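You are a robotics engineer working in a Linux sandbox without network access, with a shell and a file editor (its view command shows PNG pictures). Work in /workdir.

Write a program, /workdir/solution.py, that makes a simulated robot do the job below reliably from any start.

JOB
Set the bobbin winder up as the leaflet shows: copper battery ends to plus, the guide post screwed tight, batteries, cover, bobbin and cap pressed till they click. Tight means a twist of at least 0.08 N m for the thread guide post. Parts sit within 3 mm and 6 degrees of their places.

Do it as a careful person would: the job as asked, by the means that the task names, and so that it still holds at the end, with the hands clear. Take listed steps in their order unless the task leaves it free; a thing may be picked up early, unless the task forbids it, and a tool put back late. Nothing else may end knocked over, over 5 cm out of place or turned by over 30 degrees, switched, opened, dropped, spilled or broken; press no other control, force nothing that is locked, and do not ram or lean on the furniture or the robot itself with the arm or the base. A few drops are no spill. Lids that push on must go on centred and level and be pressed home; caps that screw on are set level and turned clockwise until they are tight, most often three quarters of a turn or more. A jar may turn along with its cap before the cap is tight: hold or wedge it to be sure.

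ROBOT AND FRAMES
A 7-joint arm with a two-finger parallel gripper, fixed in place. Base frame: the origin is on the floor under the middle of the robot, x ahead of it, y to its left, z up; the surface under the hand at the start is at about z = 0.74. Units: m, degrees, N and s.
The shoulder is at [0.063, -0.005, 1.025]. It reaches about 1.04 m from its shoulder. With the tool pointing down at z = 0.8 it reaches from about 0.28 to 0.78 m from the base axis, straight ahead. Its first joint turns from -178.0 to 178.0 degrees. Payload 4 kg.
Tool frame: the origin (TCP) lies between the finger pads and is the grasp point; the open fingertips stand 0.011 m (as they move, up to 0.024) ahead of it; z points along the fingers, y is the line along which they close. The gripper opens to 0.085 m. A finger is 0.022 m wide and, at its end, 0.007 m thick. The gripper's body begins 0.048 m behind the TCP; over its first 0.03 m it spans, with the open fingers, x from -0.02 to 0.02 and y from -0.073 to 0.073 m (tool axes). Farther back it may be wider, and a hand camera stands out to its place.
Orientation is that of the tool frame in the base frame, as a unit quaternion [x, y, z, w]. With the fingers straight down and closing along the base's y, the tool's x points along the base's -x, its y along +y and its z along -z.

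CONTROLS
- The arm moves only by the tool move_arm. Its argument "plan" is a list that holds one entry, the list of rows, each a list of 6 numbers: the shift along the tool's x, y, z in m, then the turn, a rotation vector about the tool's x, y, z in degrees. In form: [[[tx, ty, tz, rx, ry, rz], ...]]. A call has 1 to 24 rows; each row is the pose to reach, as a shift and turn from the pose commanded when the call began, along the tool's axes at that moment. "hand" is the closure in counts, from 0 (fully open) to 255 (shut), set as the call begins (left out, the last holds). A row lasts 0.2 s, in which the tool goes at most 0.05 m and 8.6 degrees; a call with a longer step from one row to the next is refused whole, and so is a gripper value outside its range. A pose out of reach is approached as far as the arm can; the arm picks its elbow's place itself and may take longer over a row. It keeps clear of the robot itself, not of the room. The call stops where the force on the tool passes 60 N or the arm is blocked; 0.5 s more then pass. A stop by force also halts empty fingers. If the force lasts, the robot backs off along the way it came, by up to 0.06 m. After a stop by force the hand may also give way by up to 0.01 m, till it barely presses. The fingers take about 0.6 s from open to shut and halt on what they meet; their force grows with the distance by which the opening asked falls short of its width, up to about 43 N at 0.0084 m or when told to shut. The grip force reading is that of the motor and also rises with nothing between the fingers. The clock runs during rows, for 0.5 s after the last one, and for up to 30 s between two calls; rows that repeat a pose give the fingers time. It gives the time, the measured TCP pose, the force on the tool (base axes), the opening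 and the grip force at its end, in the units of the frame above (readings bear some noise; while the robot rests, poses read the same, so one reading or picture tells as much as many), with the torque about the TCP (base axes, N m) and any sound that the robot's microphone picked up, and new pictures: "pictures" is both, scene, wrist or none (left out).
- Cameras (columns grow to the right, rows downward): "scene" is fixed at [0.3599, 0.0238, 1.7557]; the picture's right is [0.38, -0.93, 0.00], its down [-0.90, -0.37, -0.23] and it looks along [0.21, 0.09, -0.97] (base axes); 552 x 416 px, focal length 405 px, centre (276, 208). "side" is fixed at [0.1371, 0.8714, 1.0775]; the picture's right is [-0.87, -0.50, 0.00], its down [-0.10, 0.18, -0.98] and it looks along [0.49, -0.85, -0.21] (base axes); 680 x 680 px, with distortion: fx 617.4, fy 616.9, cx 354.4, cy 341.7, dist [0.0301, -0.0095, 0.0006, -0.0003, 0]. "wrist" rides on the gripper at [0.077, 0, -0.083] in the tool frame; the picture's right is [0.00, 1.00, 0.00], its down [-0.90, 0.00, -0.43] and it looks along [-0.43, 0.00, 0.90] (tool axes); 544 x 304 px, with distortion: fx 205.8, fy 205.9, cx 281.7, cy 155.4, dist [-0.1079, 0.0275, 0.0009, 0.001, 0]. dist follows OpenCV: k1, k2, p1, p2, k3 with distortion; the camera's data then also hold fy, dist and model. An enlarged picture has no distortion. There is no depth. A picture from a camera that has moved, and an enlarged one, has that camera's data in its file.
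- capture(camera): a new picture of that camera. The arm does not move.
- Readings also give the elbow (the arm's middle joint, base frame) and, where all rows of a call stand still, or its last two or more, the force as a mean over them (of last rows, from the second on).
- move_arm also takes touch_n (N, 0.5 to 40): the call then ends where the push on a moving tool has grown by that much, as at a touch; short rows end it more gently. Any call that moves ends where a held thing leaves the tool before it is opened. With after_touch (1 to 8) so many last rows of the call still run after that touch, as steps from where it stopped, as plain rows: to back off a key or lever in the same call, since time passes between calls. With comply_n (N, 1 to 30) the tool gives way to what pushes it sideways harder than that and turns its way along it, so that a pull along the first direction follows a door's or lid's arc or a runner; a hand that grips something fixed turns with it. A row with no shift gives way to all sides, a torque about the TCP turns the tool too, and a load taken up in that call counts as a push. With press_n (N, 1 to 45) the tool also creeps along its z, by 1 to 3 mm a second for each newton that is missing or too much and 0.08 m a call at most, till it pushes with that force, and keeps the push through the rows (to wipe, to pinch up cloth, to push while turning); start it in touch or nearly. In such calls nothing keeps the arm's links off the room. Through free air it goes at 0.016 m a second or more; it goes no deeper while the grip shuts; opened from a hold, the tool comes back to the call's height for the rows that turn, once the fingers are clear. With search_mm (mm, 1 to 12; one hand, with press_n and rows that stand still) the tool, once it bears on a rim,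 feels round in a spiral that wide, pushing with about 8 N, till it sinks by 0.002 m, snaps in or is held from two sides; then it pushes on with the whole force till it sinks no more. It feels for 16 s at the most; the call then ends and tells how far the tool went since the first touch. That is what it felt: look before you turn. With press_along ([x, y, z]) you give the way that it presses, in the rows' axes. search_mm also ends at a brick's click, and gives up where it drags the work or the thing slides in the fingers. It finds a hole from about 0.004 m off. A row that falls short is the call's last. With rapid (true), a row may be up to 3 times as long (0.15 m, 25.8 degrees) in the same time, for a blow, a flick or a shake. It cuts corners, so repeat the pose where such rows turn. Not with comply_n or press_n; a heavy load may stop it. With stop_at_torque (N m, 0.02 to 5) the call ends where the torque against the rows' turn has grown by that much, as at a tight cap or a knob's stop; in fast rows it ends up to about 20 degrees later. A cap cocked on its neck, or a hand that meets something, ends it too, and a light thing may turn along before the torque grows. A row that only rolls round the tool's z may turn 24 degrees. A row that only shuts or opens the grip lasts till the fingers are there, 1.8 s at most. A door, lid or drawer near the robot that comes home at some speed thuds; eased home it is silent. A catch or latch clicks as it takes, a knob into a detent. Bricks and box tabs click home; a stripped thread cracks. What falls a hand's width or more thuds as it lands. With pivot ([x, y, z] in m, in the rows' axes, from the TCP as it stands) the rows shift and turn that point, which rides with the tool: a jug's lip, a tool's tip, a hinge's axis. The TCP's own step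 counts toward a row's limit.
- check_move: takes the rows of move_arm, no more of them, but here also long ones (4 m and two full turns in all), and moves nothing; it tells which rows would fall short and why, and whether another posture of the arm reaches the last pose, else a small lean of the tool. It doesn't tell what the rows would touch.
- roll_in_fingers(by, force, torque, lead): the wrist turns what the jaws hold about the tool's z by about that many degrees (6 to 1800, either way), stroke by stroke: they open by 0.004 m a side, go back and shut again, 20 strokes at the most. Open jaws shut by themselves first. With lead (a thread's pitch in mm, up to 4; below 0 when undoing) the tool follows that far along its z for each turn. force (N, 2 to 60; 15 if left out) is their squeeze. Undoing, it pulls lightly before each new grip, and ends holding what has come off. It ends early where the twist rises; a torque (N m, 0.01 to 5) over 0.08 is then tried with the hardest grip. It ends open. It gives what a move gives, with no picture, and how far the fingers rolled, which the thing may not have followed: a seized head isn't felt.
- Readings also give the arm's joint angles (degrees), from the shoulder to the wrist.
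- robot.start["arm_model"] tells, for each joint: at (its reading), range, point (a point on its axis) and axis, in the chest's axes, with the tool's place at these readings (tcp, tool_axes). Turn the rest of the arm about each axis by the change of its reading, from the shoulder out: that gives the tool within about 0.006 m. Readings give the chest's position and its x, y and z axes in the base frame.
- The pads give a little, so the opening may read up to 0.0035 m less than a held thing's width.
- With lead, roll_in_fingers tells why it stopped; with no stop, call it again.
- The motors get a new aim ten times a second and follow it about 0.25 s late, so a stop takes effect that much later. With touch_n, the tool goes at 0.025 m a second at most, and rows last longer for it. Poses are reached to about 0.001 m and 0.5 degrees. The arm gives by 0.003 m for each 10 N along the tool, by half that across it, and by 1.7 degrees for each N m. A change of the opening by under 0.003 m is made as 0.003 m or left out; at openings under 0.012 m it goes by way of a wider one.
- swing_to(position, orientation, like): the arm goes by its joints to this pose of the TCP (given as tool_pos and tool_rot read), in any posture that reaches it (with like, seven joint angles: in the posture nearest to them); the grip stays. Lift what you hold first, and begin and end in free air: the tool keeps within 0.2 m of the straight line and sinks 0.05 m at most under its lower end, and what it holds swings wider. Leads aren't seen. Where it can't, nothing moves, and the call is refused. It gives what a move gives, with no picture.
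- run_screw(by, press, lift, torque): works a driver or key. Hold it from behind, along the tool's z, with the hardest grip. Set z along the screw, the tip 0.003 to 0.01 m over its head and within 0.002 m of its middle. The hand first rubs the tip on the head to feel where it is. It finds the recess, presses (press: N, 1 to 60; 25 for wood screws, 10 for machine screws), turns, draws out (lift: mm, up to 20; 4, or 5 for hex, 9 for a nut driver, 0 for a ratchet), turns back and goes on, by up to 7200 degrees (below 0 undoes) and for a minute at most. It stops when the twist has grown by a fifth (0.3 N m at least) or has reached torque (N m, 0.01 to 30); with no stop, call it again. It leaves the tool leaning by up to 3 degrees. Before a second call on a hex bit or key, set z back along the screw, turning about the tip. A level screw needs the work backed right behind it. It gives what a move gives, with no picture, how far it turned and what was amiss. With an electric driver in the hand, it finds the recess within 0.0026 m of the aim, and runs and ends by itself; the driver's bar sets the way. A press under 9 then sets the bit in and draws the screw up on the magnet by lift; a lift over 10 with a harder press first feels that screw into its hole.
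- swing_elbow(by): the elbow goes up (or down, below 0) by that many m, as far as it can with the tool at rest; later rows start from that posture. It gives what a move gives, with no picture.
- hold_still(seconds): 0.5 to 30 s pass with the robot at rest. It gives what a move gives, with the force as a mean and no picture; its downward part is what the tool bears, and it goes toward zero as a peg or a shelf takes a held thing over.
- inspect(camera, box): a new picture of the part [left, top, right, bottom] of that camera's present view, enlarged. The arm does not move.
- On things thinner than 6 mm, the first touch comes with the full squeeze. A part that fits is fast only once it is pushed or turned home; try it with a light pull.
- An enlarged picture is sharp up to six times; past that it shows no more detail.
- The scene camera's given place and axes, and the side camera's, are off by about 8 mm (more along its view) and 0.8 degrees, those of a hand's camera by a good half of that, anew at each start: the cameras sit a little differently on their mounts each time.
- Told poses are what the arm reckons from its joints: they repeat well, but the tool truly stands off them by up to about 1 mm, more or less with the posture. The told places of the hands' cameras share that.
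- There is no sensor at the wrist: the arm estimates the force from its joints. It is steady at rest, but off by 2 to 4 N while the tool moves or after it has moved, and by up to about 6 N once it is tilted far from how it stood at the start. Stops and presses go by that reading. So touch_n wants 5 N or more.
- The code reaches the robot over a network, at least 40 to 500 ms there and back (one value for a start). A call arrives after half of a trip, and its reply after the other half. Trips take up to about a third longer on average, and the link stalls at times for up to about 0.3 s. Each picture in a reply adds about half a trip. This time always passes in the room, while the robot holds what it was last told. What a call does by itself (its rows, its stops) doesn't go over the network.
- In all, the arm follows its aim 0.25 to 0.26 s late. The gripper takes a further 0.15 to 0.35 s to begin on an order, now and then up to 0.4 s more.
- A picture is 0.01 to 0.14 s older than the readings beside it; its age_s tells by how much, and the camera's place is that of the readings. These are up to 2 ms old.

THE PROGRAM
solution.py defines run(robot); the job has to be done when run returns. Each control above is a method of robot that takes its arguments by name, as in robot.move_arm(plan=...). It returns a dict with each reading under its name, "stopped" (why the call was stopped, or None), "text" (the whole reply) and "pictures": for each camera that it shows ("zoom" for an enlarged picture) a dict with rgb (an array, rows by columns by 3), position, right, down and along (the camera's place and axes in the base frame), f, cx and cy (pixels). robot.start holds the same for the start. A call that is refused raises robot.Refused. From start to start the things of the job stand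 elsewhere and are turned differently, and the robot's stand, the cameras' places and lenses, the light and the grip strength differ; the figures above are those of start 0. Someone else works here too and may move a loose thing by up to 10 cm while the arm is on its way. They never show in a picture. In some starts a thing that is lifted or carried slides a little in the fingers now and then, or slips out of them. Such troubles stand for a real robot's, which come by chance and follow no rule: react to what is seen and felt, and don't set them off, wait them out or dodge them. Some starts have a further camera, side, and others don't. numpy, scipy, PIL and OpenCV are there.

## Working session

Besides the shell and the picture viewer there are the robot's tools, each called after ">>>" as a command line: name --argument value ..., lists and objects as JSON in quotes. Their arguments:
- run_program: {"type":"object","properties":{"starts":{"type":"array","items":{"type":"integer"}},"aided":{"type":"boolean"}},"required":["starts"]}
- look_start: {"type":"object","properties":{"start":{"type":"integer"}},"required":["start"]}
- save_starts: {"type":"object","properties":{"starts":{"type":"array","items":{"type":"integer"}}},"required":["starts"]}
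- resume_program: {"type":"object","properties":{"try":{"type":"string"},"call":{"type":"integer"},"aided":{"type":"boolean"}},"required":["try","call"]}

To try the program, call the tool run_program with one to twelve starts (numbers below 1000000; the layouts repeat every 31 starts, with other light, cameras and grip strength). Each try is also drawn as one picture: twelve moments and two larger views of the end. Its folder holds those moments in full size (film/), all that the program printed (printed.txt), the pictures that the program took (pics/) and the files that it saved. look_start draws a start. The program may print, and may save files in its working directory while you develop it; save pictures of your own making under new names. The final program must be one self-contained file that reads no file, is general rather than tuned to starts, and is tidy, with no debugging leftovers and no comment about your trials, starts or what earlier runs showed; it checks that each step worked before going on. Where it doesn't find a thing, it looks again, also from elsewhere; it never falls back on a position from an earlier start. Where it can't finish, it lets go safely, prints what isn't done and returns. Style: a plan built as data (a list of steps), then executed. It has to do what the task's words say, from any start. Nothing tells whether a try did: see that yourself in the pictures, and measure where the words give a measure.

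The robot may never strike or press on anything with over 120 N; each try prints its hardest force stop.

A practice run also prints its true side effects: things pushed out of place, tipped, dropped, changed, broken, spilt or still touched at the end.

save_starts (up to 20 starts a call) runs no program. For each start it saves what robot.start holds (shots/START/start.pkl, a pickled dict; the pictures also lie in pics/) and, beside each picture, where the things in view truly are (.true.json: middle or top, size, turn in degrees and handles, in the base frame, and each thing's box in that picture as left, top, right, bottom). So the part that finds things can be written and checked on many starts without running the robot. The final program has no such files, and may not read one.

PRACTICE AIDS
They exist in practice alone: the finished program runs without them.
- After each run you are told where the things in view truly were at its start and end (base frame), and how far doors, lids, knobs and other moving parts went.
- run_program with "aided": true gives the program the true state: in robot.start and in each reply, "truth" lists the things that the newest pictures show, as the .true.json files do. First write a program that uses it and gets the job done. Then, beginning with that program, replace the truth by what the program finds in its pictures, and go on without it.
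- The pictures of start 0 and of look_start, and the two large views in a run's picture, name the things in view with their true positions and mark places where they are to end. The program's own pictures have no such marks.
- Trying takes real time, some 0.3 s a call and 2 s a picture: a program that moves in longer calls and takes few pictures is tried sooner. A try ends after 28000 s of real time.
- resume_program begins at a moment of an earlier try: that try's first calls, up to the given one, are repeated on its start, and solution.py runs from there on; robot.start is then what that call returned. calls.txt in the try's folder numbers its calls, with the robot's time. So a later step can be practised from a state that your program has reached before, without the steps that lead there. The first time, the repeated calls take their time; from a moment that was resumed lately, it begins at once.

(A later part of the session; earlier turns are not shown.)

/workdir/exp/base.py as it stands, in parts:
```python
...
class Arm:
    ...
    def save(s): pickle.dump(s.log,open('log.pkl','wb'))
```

View /workdir/v/a.png

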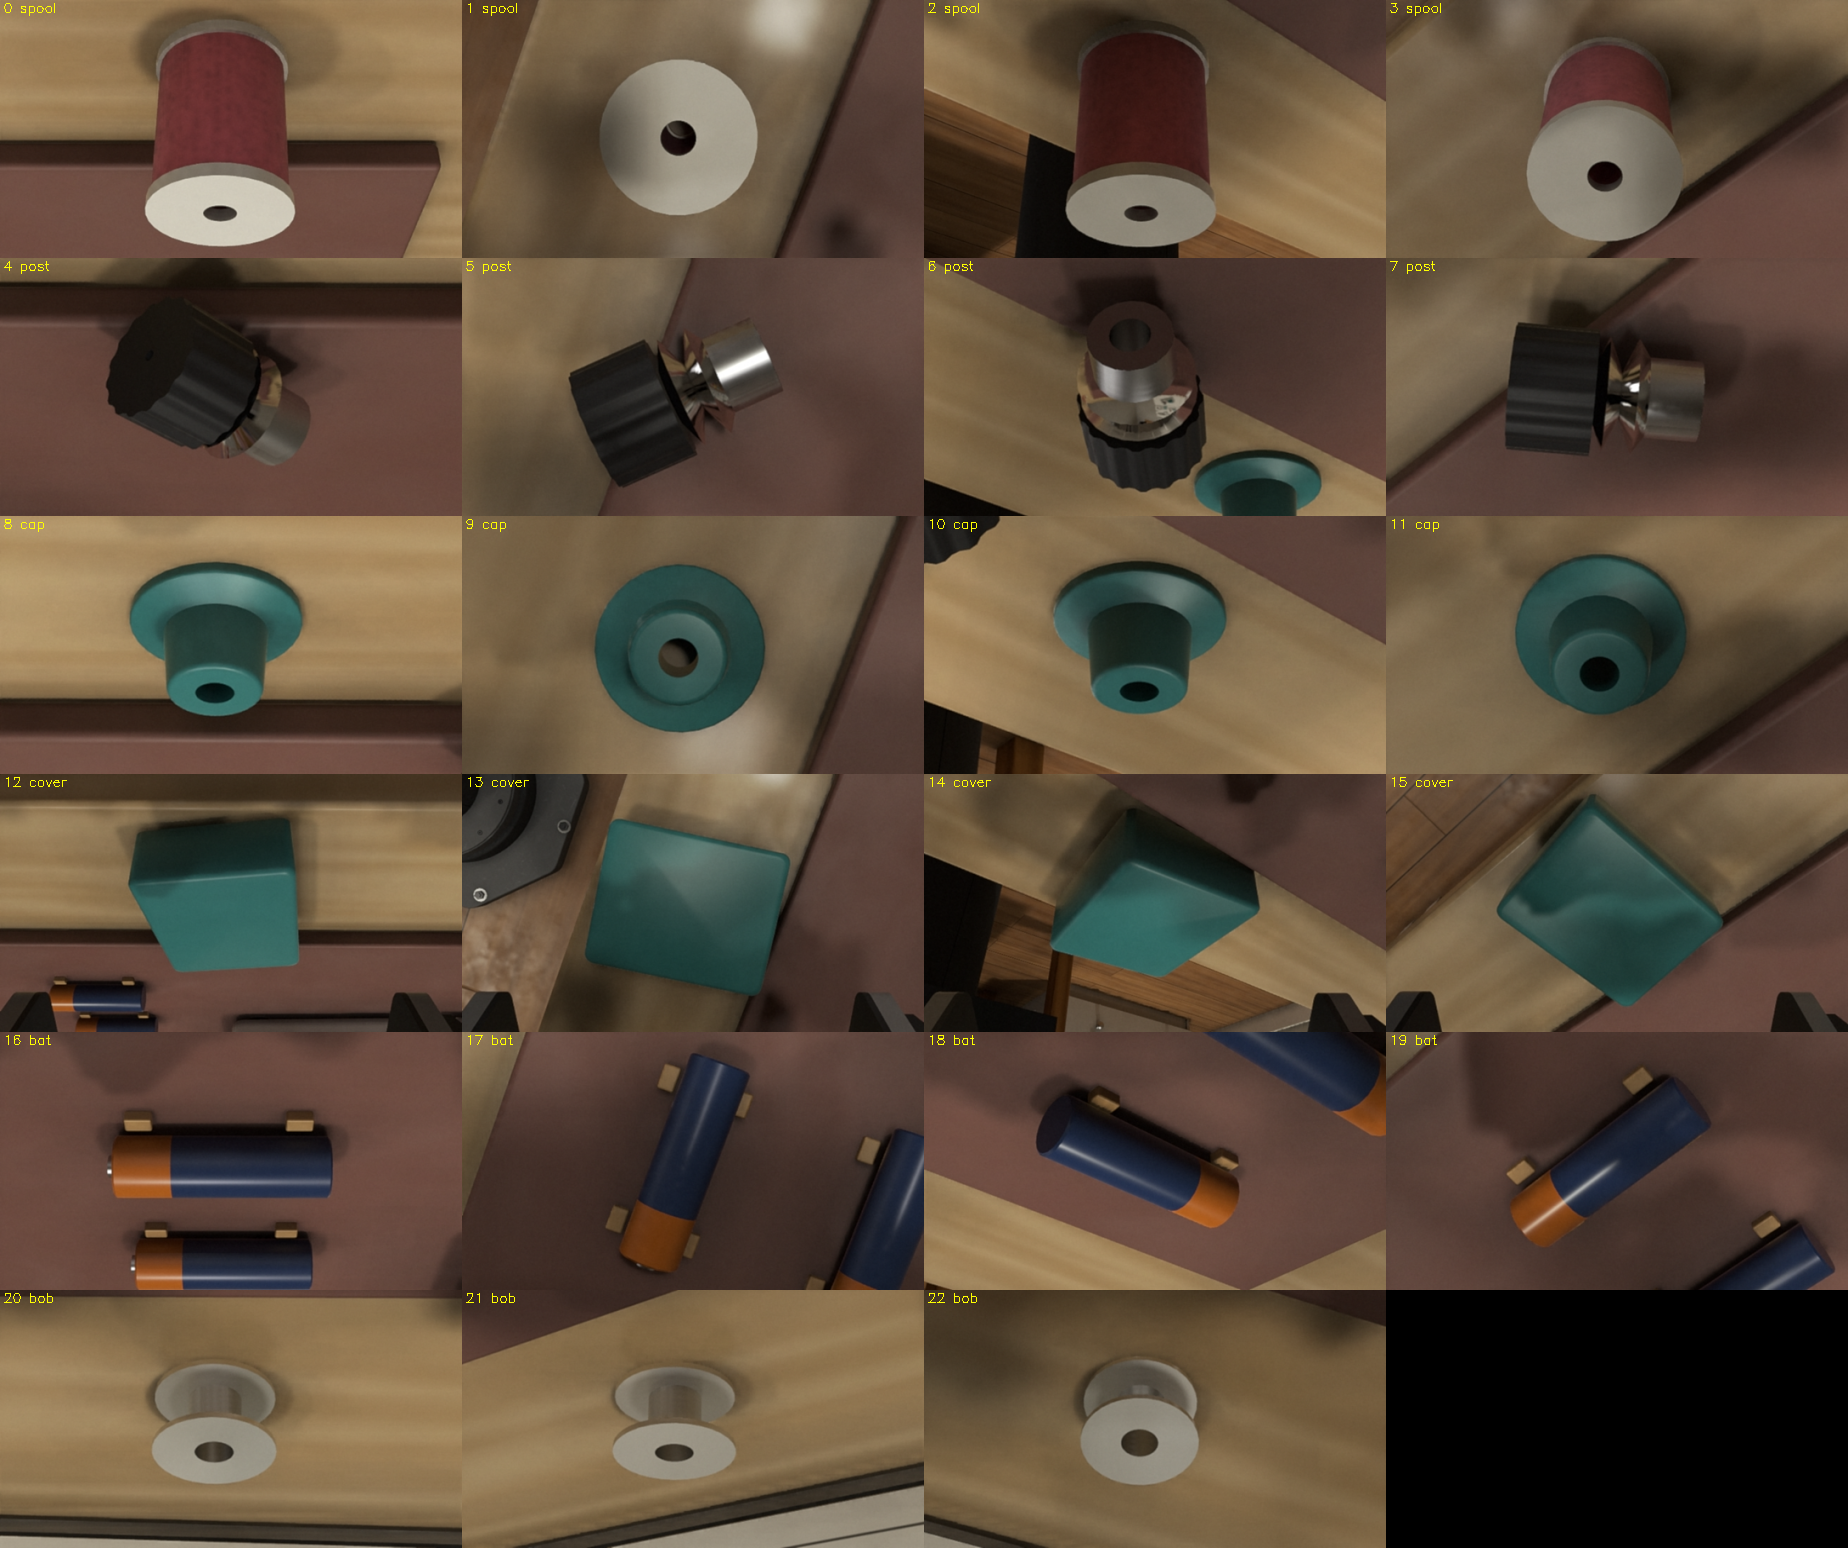

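```bash
cd /workdir; cat > tools/sift_ba.py <<'E'
import sys,pickle,cv2,numpy as np
from scipy.spatial.transform import Rotation as Ro
from scipy.optimize import least_squares
np.set_printoptions(precision=4,suppress=True,linewidth=200)
L=pickle.load(open('runs/004_start0/log.pkl','rb'))+pickle.load(open('runs/005_start0/log.pkl','rb'))
def cam(p,x):
    C=np.c_[p['right'],p['down'],p['along']]; u,_,vt=np.linalg.svd(C); C=u@vt
    return p['position']+C@x[:3], C@Ro.from_rotvec(x[3:6]).as_matrix()
# centroids of the white plus and minus signs
obs=[]
for i,p in enumerate(L):
    if p['tag']!='cell': continue
    im=p['rgb'].astype(float); R,G,B=im[...,0],im[...,1],im[...,2]
    o=((R-B)/(R+G+B+1)>0.3).astype(np.uint8)
    n,lab,st,ce=cv2.connectedComponentsWithStats(o)
    pts=[]
    for k in range(1,n):
        if st[k,4]<500: continue
        m=(lab==k).astype(np.uint8); cs,h=cv2.findContours(m,cv2.RETR_CCOMP,cv2.CHAIN_APPROX_NONE)
        for c,hh in zip(cs,h[0]):
            if hh[3]>=0 and cv2.contourArea(c)>60:
                M=cv2.moments(c); pts.append((M['m10']/M['m00'],M['m01']/M['m00']))
    for u in pts:
        c,C=cam(p,np.zeros(6)); d=C@[(u[0]-p['cx'])/p['f'],(u[1]-p['cy'])/p['f'],1]; X=c+d*(0.779-c[2])/d[2]
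        obs.append((i,u,X))
    if len(pts)!=2: print('n',i,len(pts))
O=[]
for i in set(o[0] for o in obs):
    oo=sorted([o for o in obs if o[0]==i],key=lambda o:o[2][0])
    if len(oo)==2: O+=[(i,oo[0][1],0),(i,oo[1][1],1)]
def res(x):
    r=[]
    for i,u,k in O:
        p=L[i]; c,C=cam(p,x); y=C.T@(x[6+3*k:9+3*k]-c)
        r+=list((y[:2]/y[2]-[(u[0]-p['cx'])/p['f'],(u[1]-p['cy'])/p['f']])*y[2]*1000)
    return np.r_[r,x[:3]/0.004*0.2,x[3:6]/0.008*0.2]
s=least_squares(res,np.r_[np.zeros(6),0.64,0.15,0.779,0.66,0.15,0.779],x_scale=0.001)
print(s.x[:3]*1000,np.degrees(s.x[3:6]),s.x[6:]*1000); print(s.fun.round(2)[:-6].reshape(-1,4))
np.save('v/he0.npy',s.x[:6])
ims=[]
cs,sn=np.cos(np.radians(92)),np.sin(np.radians(92))
for i in [15,30+40+23-30+0]:
    pass
for i,z in [(15,0.779),(16,0.779)]:
    p=L[i]; c,C=cam(p,s.x)
    X,Y=np.meshgrid(np.arange(-100,100,1/8),np.arange(55,-55,-1/8))
    P=np.stack([0.651+(cs*X-sn*Y)/1000,0.1+(sn*X+cs*Y)/1000,z+0*X],-1)
    y=(P-c)@C; u=(y[...,:2]/y[...,2:]*p['f']+[p['cx'],p['cy']]).astype(np.float32)
    im=cv2.remap(p['rgb'][...,::-1].copy(),u[...,0],u[...,1],cv2.INTER_CUBIC)
    ims.append(im)
im=np.where(ims[1].sum(-1,keepdims=True)>0,ims[1],ims[0]).copy()
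for x in range(-100,100,10): cv2.line(im,((x+100)*8,0),((x+100)*8,880),(255,255,0),1); cv2.putText(im,str(x),((x+100)*8+2,12),0,0.45,(0,255,255),1)
for y in range(-50,55,10): cv2.line(im,(0,(55-y)*8),(1600,(55-y)*8),(255,255,0),1); cv2.putText(im,str(y),(2,(55-y)*8-2),0,0.45,(0,255,255),1)
cv2.imwrite('v/a.png',im)
E
python3 tools/sift_ba.py
```

```text
n 11 1
n 16 1
n 21 1
n 74 0
n 79 0
[ 2.5862 -1.5348 -0.7993] [-0.2796 -0.0381 -0.219 ] [632.7838 155.6265 779.7535 658.7876 156.8429 779.8556]
[[ 0.03  0.02  0.03  0.03]
 [ 0.05 -0.09  0.04 -0.07]
 [-0.    0.18  0.01  0.11]
 [ 0.08 -0.2   0.1  -0.11]
 [-0.25  0.14 -0.21  0.14]
 [ 0.08 -0.13  0.07 -0.11]
 [ 0.08 -0.12  0.04 -0.09]
 [-0.15 -0.   -0.14 -0.02]
 [ 0.07 -0.12  0.05 -0.12]
 [ 0.11  0.18  0.11  0.24]
 [-0.11  0.08 -0.09  0.05]]
```

View /workdir/v/a.png

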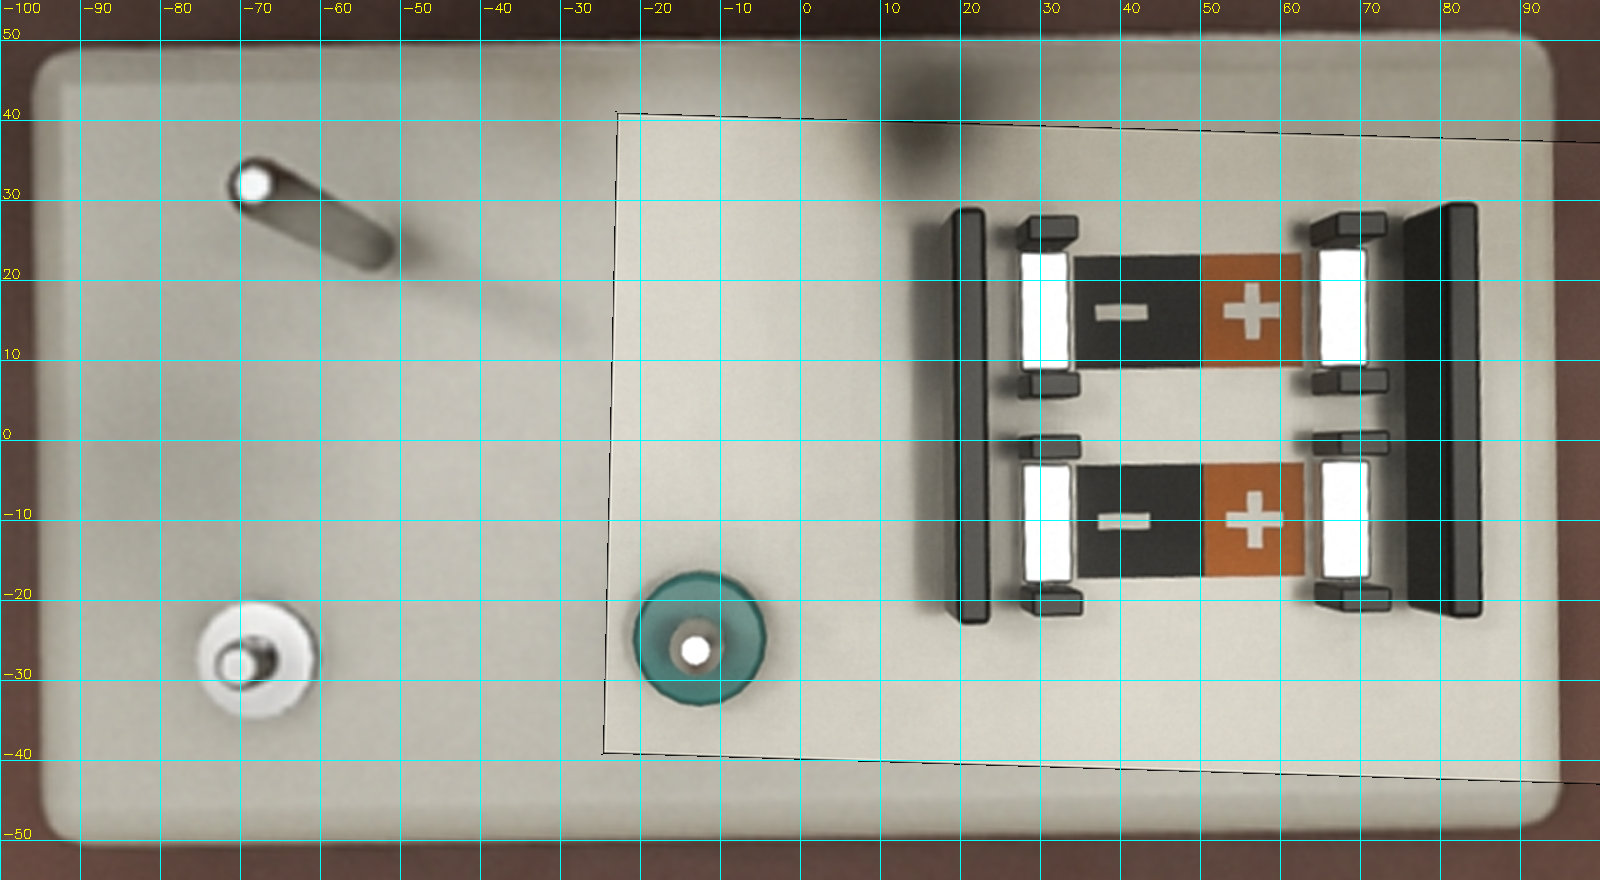

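```bash
cd /workdir; mkdir -p src; cat > src/10_geom.py <<'E'
import itertools

import cv2
import numpy as np
from scipy.spatial.transform import Rotation

MM = 0.001
X, Y, Z = np.eye(3)


# ---------------------------------------------------------------- geometry

def unit(v):
    v = np.asarray(v, float)
    return v / np.maximum(np.linalg.norm(v, axis=-1, keepdims=True), 1e-12)


def turn(axis, degrees):
    """The rotation matrix for a turn about an axis."""
    return Rotation.from_rotvec(unit(axis) * np.radians(degrees)).as_matrix()


def turn_of(R):
    """The rotation vector of a matrix, in degrees."""
    return Rotation.from_matrix(R).as_rotvec(degrees=True)


def angle(a, b):
    return float(np.degrees(np.arccos(np.clip(unit(a) @ unit(b), -1, 1))))


def heading(v):
    return float(np.degrees(np.arctan2(v[1], v[0])))


def wrap(degrees):
    return (degrees + 180) % 360 - 180


def align(a, b):
    """The smallest rotation that takes direction a to direction b."""
    axis = np.cross(a, b)
    if np.linalg.norm(axis) < 1e-9:
        axis = np.cross(a, X if abs(a[0]) < 0.9 else Y)
    return turn(axis, angle(a, b))


class Pose:
    """A rigid placement: position p and axes R."""

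    def __init__(self, p=(0, 0, 0), R=None):
        self.p = np.array(p, float)
        self.R = np.eye(3) if R is None else np.array(R, float)

    def __matmul__(self, other):
        return Pose(self(other.p), self.R @ other.R)

    def __call__(self, points):
        return np.asarray(points) @ self.R.T + self.p

    @property
    def inv(self):
        return Pose(-self.R.T @ self.p, self.R.T)

    @property
    def axis(self):
        return self.R[:, 2]

    def moved(self, shift):
        return Pose(self.p + shift, self.R)

    def turned(self, R, about=None):
        about = self.p if about is None else about
        return Pose(about + R @ (self.p - about), R @ self.R)
E
cat > src/20_vision.py <<'E'


# ---------------------------------------------------------------- shapes and their outlines in a picture

# Each paint is the mix of log red, green and blue in which it stands out from what is around it.
PAINTS = {
    "ground": (0, 0, 0), "chrome": (0, 0, 0), "teal": (-1, 0.6, 0.4), "blue": (-1, 0, 1),
    "copper": (1, -0.2, -0.8), "red": (1.2, -1.4, 0.2), "black": (-0.33, -0.33, -0.33),
    "white": (-0.3, 0, 0.8), "steel": (-1, 0, 1.2),
}
PAINT_NAMES = list(PAINTS)
PAINT_MIX = np.array(list(PAINTS.values()), np.float32)
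CHROME = PAINT_NAMES.index("chrome")


def lathe(paint, *profile, at=(0, 0)):
    """A convex turned piece from (radius, height) pairs in mm."""
    a = np.linspace(0, 2 * np.pi, 48, endpoint=False)
    rings = [np.c_[at[0] + r * np.cos(a), at[1] + r * np.sin(a), np.full_like(a, z)] for r, z in profile]
    return np.vstack(rings) * MM, PAINT_NAMES.index(paint)


def block(paint, xs, ys, zs, rounding=0.0):
    """A box piece from its ranges in mm, with rounded edges if asked."""
    low, high = np.sort([xs, ys, zs]).T
    signs = np.array(list(itertools.product((-1, 1), repeat=3)))
    corners = (low + high) / 2 + signs * ((high - low) / 2 - rounding)
    if rounding:
        octant = unit([v for v in itertools.product(range(5), repeat=3) if sum(v) == 4])
        corners = (corners[:, None] + rounding * signs[:, None] * octant).reshape(-1, 3)
    return corners * MM, PAINT_NAMES.index(paint)


class Shape:
    """A thing as a union of painted convex pieces that are stacked along its z."""

    def __init__(self, *pieces):
        self.points = np.vstack([points for points, _ in pieces])
        self.first = np.cumsum([0] + [len(points) for points, _ in pieces])
        self.paints = np.array([paint for _, paint in pieces] + [0])
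        self.low = np.array([points.min(0) for points, _ in pieces])
        self.high = np.array([points.max(0) for points, _ in pieces])
        self.radius = np.linalg.norm(self.points, axis=1).max()

    def outline(self, pose, view, spacing):
        """Points along the paint borders that the view shows, about `spacing` pixels apart."""
        eye = pose.inv(view.camera.p)
        gap = np.abs(np.clip(eye, self.low, self.high) - eye)
        order = np.lexsort((-np.hypot(gap[:, 0], gap[:, 1]), -gap[:, 2].round(6)))
        pixels, depth = view.project(pose(self.points))
        pixels = np.clip(pixels, -5000, 5000)
        labels = np.full(view.size[::-1], -1, np.int16)
        rows = []
        for k in order if depth.min() > 0.02 else ():
            own = pixels[self.first[k]:self.first[k + 1]].astype(np.float32)
            hull = self.first[k] + cv2.convexHull(own, returnPoints=False)[:, 0]
            cv2.fillConvexPoly(labels, (pixels[hull] * 16).round().astype(np.int32), int(k), shift=4)
            after = np.roll(hull, -1)
            ends = np.cumsum(np.linalg.norm(pixels[after] - pixels[hull], axis=1))
            at = np.arange(spacing / 2, ends[-1], spacing)
            i = np.searchsorted(ends, at)
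            begin = np.r_[0, ends][i]
            rows.append(np.c_[np.full(len(at), k), hull[i], after[i], (at - begin) / (ends[i] - begin)])
        rows = np.vstack(rows) if rows else np.zeros((0, 4))
        piece, a, b = rows[:, :3].astype(int).T
        local = self.points[a] + rows[:, 3:] * (self.points[b] - self.points[a])
        pixel, _ = view.project(pose(local))
        normal = unit(pixels[b] - pixels[a])[:, ::-1] * (1, -1)
        inner, outer = (labels[tuple(np.clip((pixel + side * normal).round().astype(int), 0,
                                             np.array(view.size) - 1).T[::-1])] for side in (-1.5, 1.5))
        keep = (inner == piece) & (self.paints[outer] != self.paints[piece]) & view.shows(pose(local))
        paints = self.paints[piece], self.paints[outer]
        mix = PAINT_MIX[paints[0]] - PAINT_MIX[paints[1]]
        mix[(paints[0] == CHROME) & (paints[1] == 0)] = 0
        return Outline(local[keep], pixel[keep], normal[keep], mix[keep], rows[keep])


class Outline:
    """Border points: place on the shape, pixel, outward normal and the colour step to expect."""

    def __init__(self, local, pixel, normal, mix, rows):
        self.local, self.pixel, self.normal, self.mix, self.rows = local, pixel, normal, mix, rows

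    def __len__(self):
        return len(self.local)


class View:
    """An enlarged picture. `mount` is the camera's error; `blocks` are (pose, low, high) boxes in front of it."""

    def __init__(self, picture, mount=None, blocks=()):
        self.rgb = cv2.GaussianBlur(np.asarray(picture["rgb"], np.float32), (0, 0), 0.7)
        self.size = self.rgb.shape[1::-1]
        axes = Rotation.from_matrix(np.c_[picture["right"], picture["down"], picture["along"]]).as_matrix()
        self.told = Pose(picture["position"], axes)
        self.mount = mount or Pose()
        self.f = picture["f"]
        self.centre = np.array([picture["cx"], picture["cy"]]) - 0.5
        self.blocks = blocks

    @property
    def camera(self):
        return self.told @ self.mount

    def project(self, points):
        seen = self.camera.inv(points)
        depth = seen[..., 2]
        return seen[..., :2] / np.maximum(depth, 1e-3)[..., None] * self.f + self.centre, depth

    def on_level(self, pixel, height):
        """Where the ray through a pixel meets a level plane."""
        camera = self.camera
        ray = camera.R @ np.r_[(pixel - self.centre) / self.f, 1]
        return camera.p + ray * (height - camera.p[2]) / ray[2]

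    def scale(self, point):
        """Pixels per metre at a point."""
        return self.f / max(self.project(point)[1], 0.02)

    def shows(self, points):
        """Which points are in the picture and not behind a block."""
        pixel, depth = self.project(points)
        free = (depth > 0) & np.all((pixel > 3) & (pixel < np.array(self.size) - 4), axis=-1)
        for pose, low, high in self.blocks:
            eye = pose.inv(self.camera.p)
            ray = pose.inv(points) - eye + 1e-9
            t0, t1 = (low - eye) / ray, (high - eye) / ray
            enter, leave = np.minimum(t0, t1).max(-1), np.maximum(t0, t1).min(-1)
            free &= ~((enter < leave) & (enter < 1) & (leave > 0))
        return free

    def sample(self, pixels):
        pixels = pixels.astype(np.float32)
        return cv2.remap(self.rgb, pixels[..., 0], pixels[..., 1], cv2.INTER_LINEAR, borderMode=cv2.BORDER_REPLICATE)

    def edges(self, outline, reach):
        """Look up to `reach` pixels along each normal for the expected step: its offset and how clear it is."""
        pad = 3
        n = int(np.ceil(reach)) + pad
        steps = np.arange(-n, n + 1)
        line = outline.pixel[:, None] + steps[None, :, None] * outline.normal[:, None]
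        along = outline.normal[:, None, ::-1] * (1, -1)
        colours = sum(self.sample(line + s * along) for s in (-1.5, 0, 1.5)) / 3
        logs = np.log(colours + 10)
        drop = logs[:, :-4] - logs[:, 4:]
        step = np.einsum("ijk,ik->ij", drop, outline.mix)
        plain = ~outline.mix.any(1)
        step[plain] = 0.4 * np.linalg.norm(drop[plain], axis=-1)
        peak = (step[:, 1:-1] >= step[:, :-2]) & (step[:, 1:-1] > step[:, 2:])
        near = np.exp(-0.5 * (steps[pad:-pad] / max(reach, 2)) ** 2)
        merit = np.where(peak, np.sqrt(np.clip(step[:, 1:-1], 0, 0.6)), 0) * near
        best = merit.argmax(1) + pad
        each = np.arange(len(best))
        clear = np.where(merit.max(1) > 0, np.clip((step[each, best - 2] - 0.03) / 0.12, 0, 1), 0)
        around = colours[each[:, None], best[:, None] + np.arange(-pad, pad + 1)]
        slope = np.maximum(np.einsum("ijk,ik->ij", np.diff(around, axis=1), around[:, -1] - around[:, 0]), 0) ** 2
        fine = slope @ np.arange(0.5 - pad, pad) / (slope.sum(1) + 1e-9)
        return steps[best] + fine, clear
E
cat > tools/dims.py <<'E'
import sys,pickle,cv2,numpy as np
exec(open('/workdir/src/10_geom.py').read()+open('/workdir/src/20_vision.py').read())
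from scipy.optimize import least_squares
np.set_printoptions(precision=3,suppress=True,linewidth=200)
def draw(v,shape,pose,reach=3,sc=1):
    im=cv2.resize(np.clip(v.rgb[...,::-1]*1.25,0,255).astype(np.uint8),None,fx=sc,fy=sc,interpolation=cv2.INTER_CUBIC)
    o=shape.outline(pose,v,5)
    if len(o):
        d,c=v.edges(o,reach)
        for p,dd,cc in zip(o.pixel,d,c): cv2.circle(im,tuple((((p+0.5)*sc-0.5)*16).astype(int)),12,(0,255,0) if cc>0.5 and abs(dd)<1.5 else (0,0,255),-1,cv2.LINE_AA,4)
    return im
def sheet(ims,cols,name='/workdir/v/a.png'):
    ims=list(ims)
    while len(ims)%cols: ims.append(ims[0]*0)
    cv2.imwrite(name,np.vstack([np.hstack(ims[i:i+cols]) for i in range(0,len(ims),cols)]))
def fitdims(build,D,free,pose,views,groups,mount,posesig,fitmount,reaches=(10,6,4,3,3),gsig=0.15):
    ng=max(groups)+1; G=np.zeros((ng,3))
    for reach in reaches:
        sh=build(D); data=[]
        for v,g in zip(views,groups):
            v.mount=mount; P=pose.moved(G[g]*MM); o=sh.outline(P,v,5)
            if not len(o): continue
            d,c=v.edges(o,reach); data.append((v,g,o,o.pixel+d[:,None]*o.normal,c,v.scale(pose.p)*MM))
        def un(x):
            D2=dict(D); D2.update({k:D[k]+x[12+i] for i,k in enumerate(free)})
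            return D2,Pose(pose.p+x[:3]*MM,Rotation.from_rotvec(x[3:6]*0.01).as_matrix()@pose.R),mount@Pose(x[6:9]*MM,Rotation.from_rotvec(x[9:12]*0.01).as_matrix()),x[12+len(free):].reshape(-1,3)
        def res(x):
            D2,P,M,G2=un(x); pts=build(D2).points; r=[]
            for v,g,o,u,c,s in data:
                v.mount=M; a,b=o.rows[:,1].astype(int),o.rows[:,2].astype(int)
                loc=pts[a]+o.rows[:,3:]*(pts[b]-pts[a])
                e=((v.project(P(loc)+G2[g]*MM)[0]-u)*o.normal).sum(1)
                sg=reach/5; r.append(c*np.sign(e)*sg*np.sqrt(np.log1p((e/sg)**2)))
            return np.r_[np.concatenate(r),x[:6]/posesig,x[6:12]*(0.1 if fitmount else 1e3),x[12:12+len(free)]*0.3,G2.ravel()/gsig*2]
        s=least_squares(res,np.r_[np.zeros(12+len(free)),G.ravel()],max_nfev=8)
        D,pose,mount,G=un(s.x)
    for v in views: v.mount=mount
    print({k:round(float(D[k]),2) for k in free}); print('pose',pose.p*1000,turn_of(pose.R),'axis',pose.axis,'mount',mount.p*1000,turn_of(mount.R),'rms',np.sqrt(np.mean(s.fun**2)), 'G',G.std(0))
    return D,pose,mount,G
E
cat > tools/dw.py <<'E'
exec(open('/workdir/tools/dims.py').read())
L=pickle.load(open('runs/004_start0/log.pkl','rb'))[:30]+pickle.load(open('runs/005_start0/log.pkl','rb'))[23:63]
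he=np.load('v/he0.npy'); mount=Pose(he[:3],Rotation.from_rotvec(he[3:]).as_matrix())
def build(D):
    g=type('o',(),D)
    P=[block('white',(-95,95),(-50,50),(-30,0),g.rr)]
    for s in (-1,1):
        P.append(block('black',(g.bx+s*g.wi,g.bx+s*g.wo),(g.by-g.wy,g.by+g.wy),(0,g.wh)))
        y=g.by+s*g.pitch
        P.append(block('black',(g.bx-g.sl,g.sx),(y-g.sw,y+g.sw),(0.1,0.1)))
        P.append(block('copper',(g.sx,g.bx+g.sr),(y-g.sw,y+g.sw),(0.1,0.1)))
        P.append(block('white',(g.px-g.pl,g.px+g.pl),(y-g.pw,y+g.pw),(0.2,0.2)))
        P.append(block('white',(g.px-g.pw,g.px+g.pw),(y-g.pl,y+g.pl),(0.2,0.2)))
        P.append(block('white',(g.mx-g.ml,g.mx+g.ml),(y-g.pw,y+g.pw),(0.2,0.2)))
        for e in (-1,1):
            P.append(block('chrome',(g.bx+e*g.ci,g.bx+e*g.co),(y-g.cy0,y+g.cy0),(0,g.ph)))
            for t in (-1,1): P.append(block('black',(g.bx+e*g.ci,g.bx+e*g.co),(y+t*g.cy0,y+t*g.cy1),(0,g.ch)))
    P.append(lathe('teal',(g.cr,0),(g.cr,g.chh),at=(g.spx,g.spy)))
    P.append(lathe('chrome',(g.spr,g.chh),(g.spr,g.sph-2),(1.8,g.sph),at=(g.spx,g.spy)))
    P.append(lathe('black',(g.str,0),(g.str,g.sth),at=(g.stx,g.sty)))
    P.append(lathe('chrome',(g.stp,g.sth),(g.stp,g.stt-1),(2,g.stt),at=(g.stx,g.sty)))
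    P.append(lathe('black',(g.pir,0),(g.pir,g.pih-2),(1.7,g.pih),at=(g.pix,g.piy)))
    return Shape(*P)
D=dict(rr=5,bx=48.5,by=3,wi=26.5,wo=30,wy=24,wh=17,pitch=13,sl=14,sx=50,sr=14,sw=7,px=56.5,pl=3.4,pw=0.9,mx=40.3,ml=3.2,ci=14.7,co=20.7,cy0=7.3,cy1=10,ph=2,ch=11,cr=8,chh=7,spx=-12,spy=-24,spr=3,sph=21,str=7,sth=2,stx=-67.5,sty=-26,stp=2.8,stt=11,pir=2.8,pih=54,pix=-53,piy=24)
pose=Pose([0.651,0.0996,0.7797],turn(Z,92.5))
views=[View(p) for p in L]; groups=[i//5 for i in range(len(L))]
D,pose,mount,G=fitdims(build,D,list(D),pose,views,groups,mount,np.array([9,9,9,1,1,9.]),True,reaches=(8,5,4,3))
print(G); pickle.dump((mount.p,mount.R),open('v/mount0.pkl','wb'))
sheet([draw(views[i],build(D),pose.moved(G[groups[i]]*MM)) for i in (1,11,26,35,36,37,38,39,46,47,48,49)],3)
E
time python3 tools/dw.py
```

```text
{'rr': 5.77, 'bx': 48.18, 'by': 1.99, 'wi': 26.47, 'wo': 30.05, 'wy': 23.75, 'wh': 15.55, 'pitch': 12.82, 'sl': 13.99, 'sx': 49.78, 'sr': 13.9, 'sw': 6.95, 'px': 56.01, 'pl': 3.46, 'pw': 0.96, 'mx': 39.99, 'ml': 3.18, 'ci': 15.19, 'co': 20.86, 'cy0': 7.68, 'cy1': 10.59, 'ph': 3.74, 'ch': 11.26, 'cr': 7.9, 'chh': 7.42, 'spx': -11.97, 'spy': -24.05, 'spr': 2.98, 'sph': 19.68, 'str': 7.12, 'sth': 2.83, 'stx': -65.89, 'sty': -26.05, 'stp': 1.99, 'stt': 11.02, 'pir': 2.97, 'pih': 53.87, 'pix': -52.02, 'piy': 24.04}
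pose [650.492  99.472 780.025] [ 0.029 -0.027 92.551] axis [ 0.    -0.001  1.   ] mount [ 2.844 -0.759  2.678] [-0.021 -0.16  -0.066] rms 0.3813603359853123 G [0.068 0.113 0.147]
[[ 0.133 -0.05   0.029]
 [ 0.038 -0.108  0.188]
 [-0.003  0.062 -0.326]
 [ 0.023  0.108  0.003]
 [ 0.05   0.034 -0.195]
 [-0.046  0.004  0.   ]
 [-0.02  -0.035  0.047]
 [-0.158  0.258 -0.219]
 [-0.009 -0.022  0.009]
 [ 0.089 -0.179  0.082]
 [-0.037 -0.113  0.125]
 [ 0.024 -0.093  0.072]
 [-0.018  0.16  -0.02 ]
 [-0.068 -0.025  0.204]]
real	0m23.666s
user	0m30.147s
sys	0m0.554s
```

View /workdir/v/a.png

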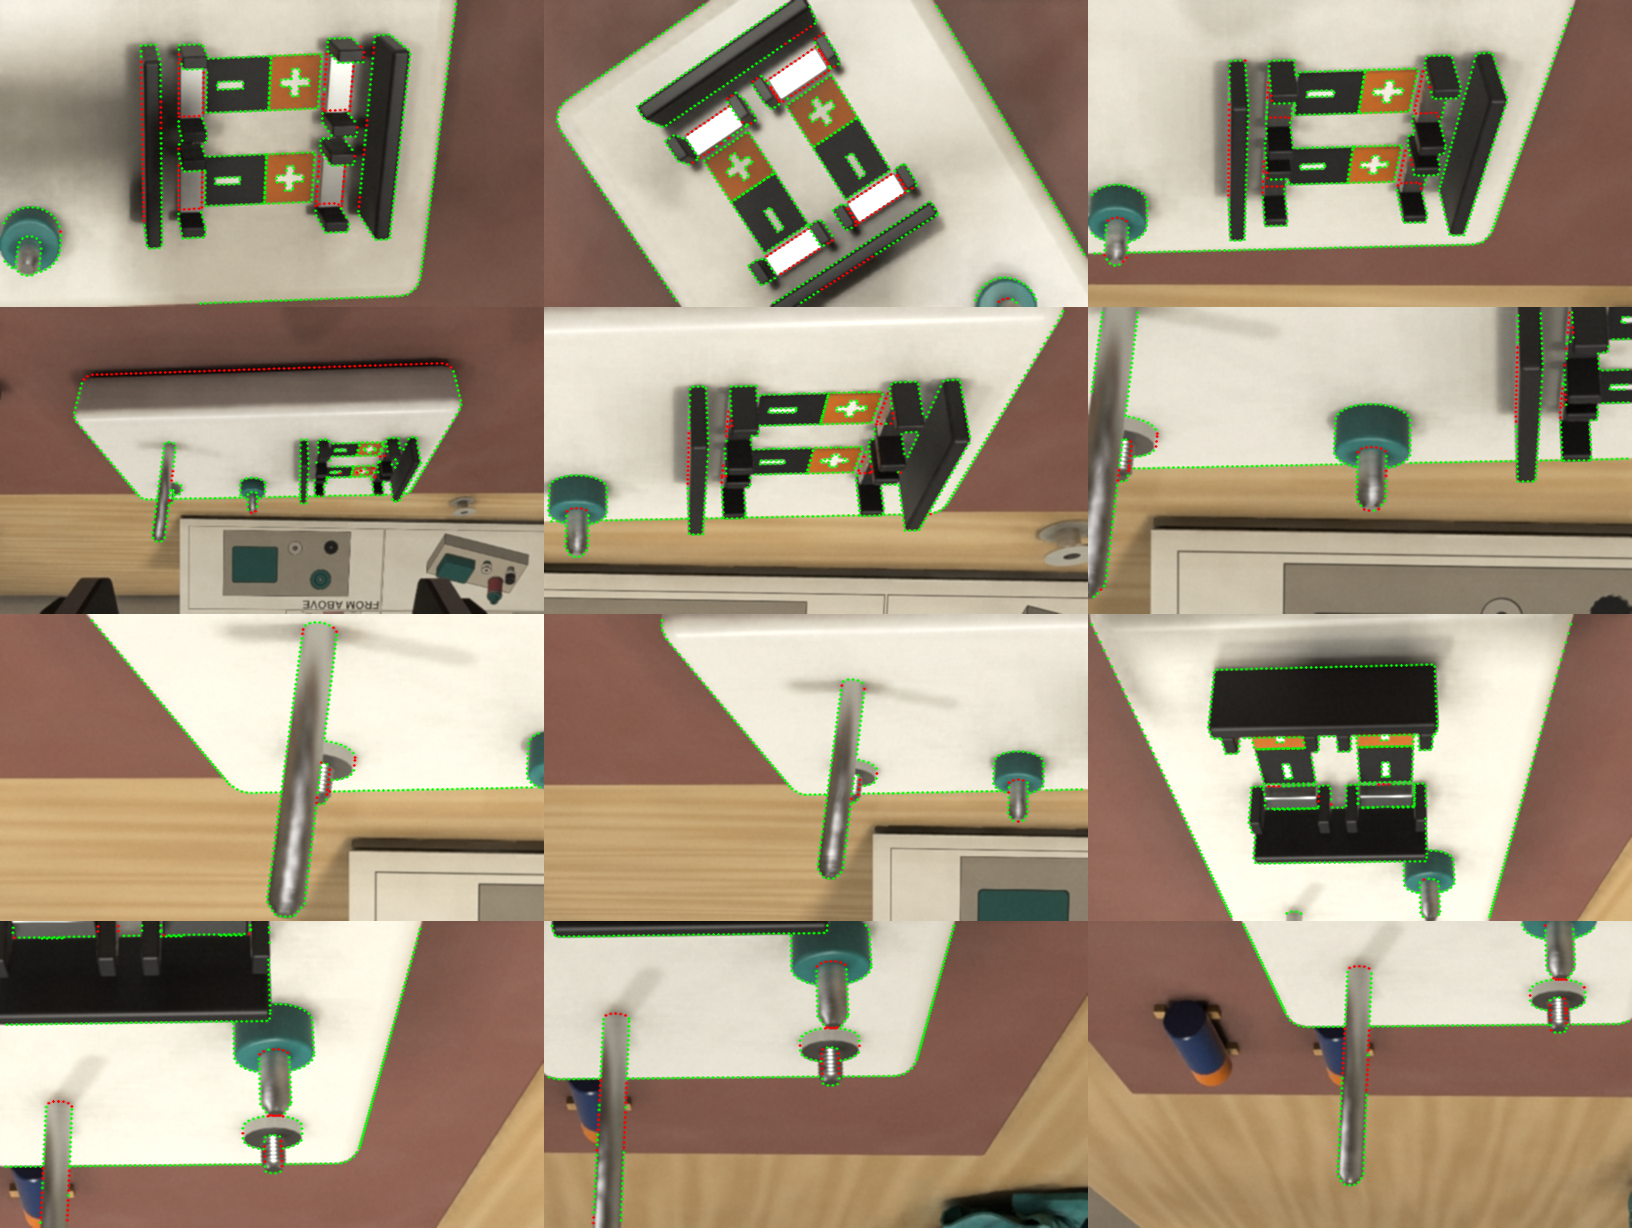

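```bash
cd /workdir; cat > tools/dp.py <<'E'
exec(open('/workdir/tools/dims.py').read())
L=pickle.load(open('runs/005_start0/log.pkl','rb'))[:23]
mount=Pose(*pickle.load(open('v/mount0.pkl','rb')))
def O(D): return type('o',(),D)
def spool(D):
    g=O(D); return Shape(lathe('white',(g.R,-g.h),(g.R,-g.f)),lathe('red',(g.r,-g.f),(g.r,g.f)),lathe('white',(g.R,g.f),(g.R,g.h)),lathe('black',(g.b,g.h+.01)),lathe('black',(g.b,-g.h-.01)))
def post(D):
    g=O(D); return Shape(lathe('chrome',(g.fr,-16),(g.fr,g.ft)),lathe('chrome',(g.fr,g.ft),(g.dr,g.d0),(3,g.d0+2)),lathe('chrome',(3,g.d1-2),(g.dr,g.d1)),lathe('black',(g.dr,g.d1),(g.R,g.h0),(g.R,g.h1)),lathe('black',(g.b,-16.01)))
def cap(D):
    g=O(D); return Shape(lathe('teal',(g.R,-8),(g.R,g.f0),(g.k0,g.f1)),lathe('teal',(g.k0,g.f1),(g.k1,g.h-1),(g.k1-1,g.h)),lathe('black',(g.b,g.h+.01)))
def cover(D):
    g=O(D); return Shape(block('teal',(-g.a,g.a),(-g.b,g.b),(-g.h,g.h),g.r))
def bat(D):
    g=O(D); return Shape(lathe('blue',(g.R-.6,-25),(g.R,-24.4),(g.R,g.c)),lathe('copper',(g.R,g.c),(g.R,g.t-.8),(g.R-.8,g.t)),lathe('chrome',(g.n,g.t),(g.n,g.e)))
def bob(D):
    g=O(D); return Shape(lathe('steel',(g.R,-g.h),(g.R,-g.f)),lathe('steel',(g.r,-g.f),(g.r,g.f)),lathe('steel',(g.R,g.f),(g.R,g.h)),lathe('black',(g.b,g.h+.01)),lathe('black',(g.b,-g.h-.01)))
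lie=lambda a: align(Z,turn(Z,a)@X)
S={'spool':(spool,dict(R=15.3,h=21,f=18.5,r=14,b=3.4),Pose([0.4825,0.3285,0.762])),
'post':(post,dict(fr=6.5,ft=-6,dr=9,d0=-4.5,d1=1,R=11,h0=3,h1=16,b=3),Pose([0.5225,0.2095,0.761],lie(150))),
'cap':(cap,dict(R=15,f0=-6.8,f1=-4,k0=8.7,k1=7.8,h=8,b=3.2),Pose([0.4885,0.1455,0.749])),
'cover':(cover,dict(a=34,b=27.5,h=12,r=2.5),Pose([0.4785,-0.0005,0.753],turn(Z,8))),
'bat':(bat,dict(R=7.1,c=11,t=24,n=2.5,e=25.3),Pose([0.5625,-0.0705,0.757],lie(-90))),
'bob':(bob,dict(R=10.25,h=5.85,f=4.7,r=4.3,b=3.2),Pose([0.7915,0.2795,0.747]))}
ims=[]
for k,(b,D,pose) in S.items():
    views=[View(p,mount) for p in L if p['tag']==k]; print(k)
    if k=='post':
        best=None
        for a in range(0,360,6):
            P=Pose(pose.p,lie(a)); sc=0
            for v in views:
                o=b(D).outline(P,v,5); d,c=v.edges(o,6); sc+=(c*np.exp(-d**2/18)).mean()
            if best is None or sc>best[0]: best=(sc,a)
        print(best); pose=Pose(pose.p,lie(best[1]))
    D,pose,_,G=fitdims(b,D,[],pose,views,list(range(len(views))),mount,np.array([9,9,9,3,3,3.]),False,reaches=(14,10))
    D,pose,_,G=fitdims(b,D,list(D),pose,views,list(range(len(views))),mount,np.array([9,9,9,3,3,3.]),False,reaches=(8,5,4,3))
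    ims+=[cv2.resize(draw(v,b(D),pose.moved(g*MM))[:,100:444],None,fx=1.2,fy=1.2) for v,g in zip(views,G)]
sheet(ims[:8]+ims[8:10]+ims[12:14]+ims[16:18]+ims[20:22],4)
E
time python3 tools/dp.py | awk 'NR%1==0' | grep -v "^{}"
```

```text
spool
pose [481.317 329.505 762.965] [-0.311  0.104 -0.   ] axis [0.002 0.005 1.   ] mount [ 2.844 -0.758  2.679] [-0.022 -0.16  -0.066] rms 2.1142235541737535 G [0.395 0.279 0.335]
{'R': 16.03, 'h': 21.05, 'f': 17.99, 'r': 15.03, 'b': 3.58}
pose [482.024 329.054 762.189] [-0.066 -0.093 -0.176] axis [-0.002  0.001  1.   ] mount [ 2.844 -0.758  2.678] [-0.021 -0.16  -0.066] rms 0.30031714571037244 G [0.18  0.116 0.039]
post
(np.float64(1.8468100919870143), 228)
pose [522.975 210.012 761.178] [ 66.068 -60.359  -4.335] axis [-0.709 -0.705  0.009] mount [ 2.844 -0.758  2.678] [-0.021 -0.16  -0.066] rms 1.8625038156697797 G [0.162 0.135 0.19 ]
{'fr': 6.98, 'ft': -7.05, 'dr': 10.08, 'd0': -4.81, 'd1': 0.13, 'R': 11.02, 'h0': 2.6, 'h1': 16.09, 'b': 3.34}
pose [523.017 209.875 760.994] [ 67.228 -59.925  -5.792] axis [-0.712 -0.702 -0.   ] mount [ 2.844 -0.758  2.678] [-0.021 -0.16  -0.066] rms 0.43610391584609814 G [0.094 0.044 0.094]
cap
pose [488.307 145.624 749.48 ] [-0.336 -0.309 -0.161] axis [-0.005  0.006  1.   ] mount [ 2.844 -0.758  2.678] [-0.021 -0.16  -0.066] rms 0.9283915055253891 G [0.163 0.097 0.094]
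{'R': 14.99, 'f0': -6.2, 'f1': -3.91, 'k0': 8.61, 'k1': 8.17, 'h': 8.1, 'b': 3.22}
pose [488.369 145.54  749.021] [ 0.016 -0.094 -0.513] axis [-0.002 -0.     1.   ] mount [ 2.844 -0.758  2.678] [-0.021 -0.16  -0.066] rms 0.323447938183598 G [0.081 0.037 0.082]
cover
pose [478.412  -0.666 752.909] [-0.411 -0.51   8.209] axis [-0.009  0.007  1.   ] mount [ 2.844 -0.759  2.678] [-0.021 -0.16  -0.066] rms 1.3551096055521794 G [0.221 0.155 0.016]
{'a': 34.05, 'b': 27.69, 'h': 12.93, 'r': 3.46}
pose [478.503  -0.634 752.575] [-0.011  0.132  8.178] axis [0.002 0.    1.   ] mount [ 2.844 -0.759  2.678] [-0.021 -0.16  -0.066] rms 0.3362401573229139 G [0.06  0.08  0.079]
bat
pose [562.47  -70.15  757.179] [89.817 -0.401  0.359] axis [-0.    -1.     0.003] mount [ 2.844 -0.759  2.678] [-0.021 -0.16  -0.066] rms 1.0219881267263886 G [0.11  0.208 0.091]
{'R': 7.22, 'c': 11.06, 't': 24.29, 'n': 2.55, 'e': 24.92}
pose [562.515 -70.055 756.955] [89.824 -0.657  0.644] axis [-0.    -1.     0.003] mount [ 2.844 -0.759  2.678] [-0.021 -0.16  -0.066] rms 0.43675026050089144 G [0.069 0.174 0.076]
bob
pose [791.802 279.141 746.755] [0.777 2.646 4.931] axis [ 0.047 -0.012  0.999] mount [ 2.844 -0.759  2.678] [-0.021 -0.161 -0.066] rms 1.0743697837796558 G [0.059 0.21  0.045]
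{'R': 10.36, 'h': 5.37, 'f': 5.37, 'r': 4.3, 'b': 3.22}
pose [791.229 279.203 747.296] [0.015 0.017 4.26 ] axis [ 0. -0.  1.] mount [ 2.844 -0.759  2.678] [-0.021 -0.16  -0.066] rms 0.1749182017561014 G [0.04  0.031 0.04 ]
real	0m4.180s
user	0m7.733s
sys	0m0.053s
```

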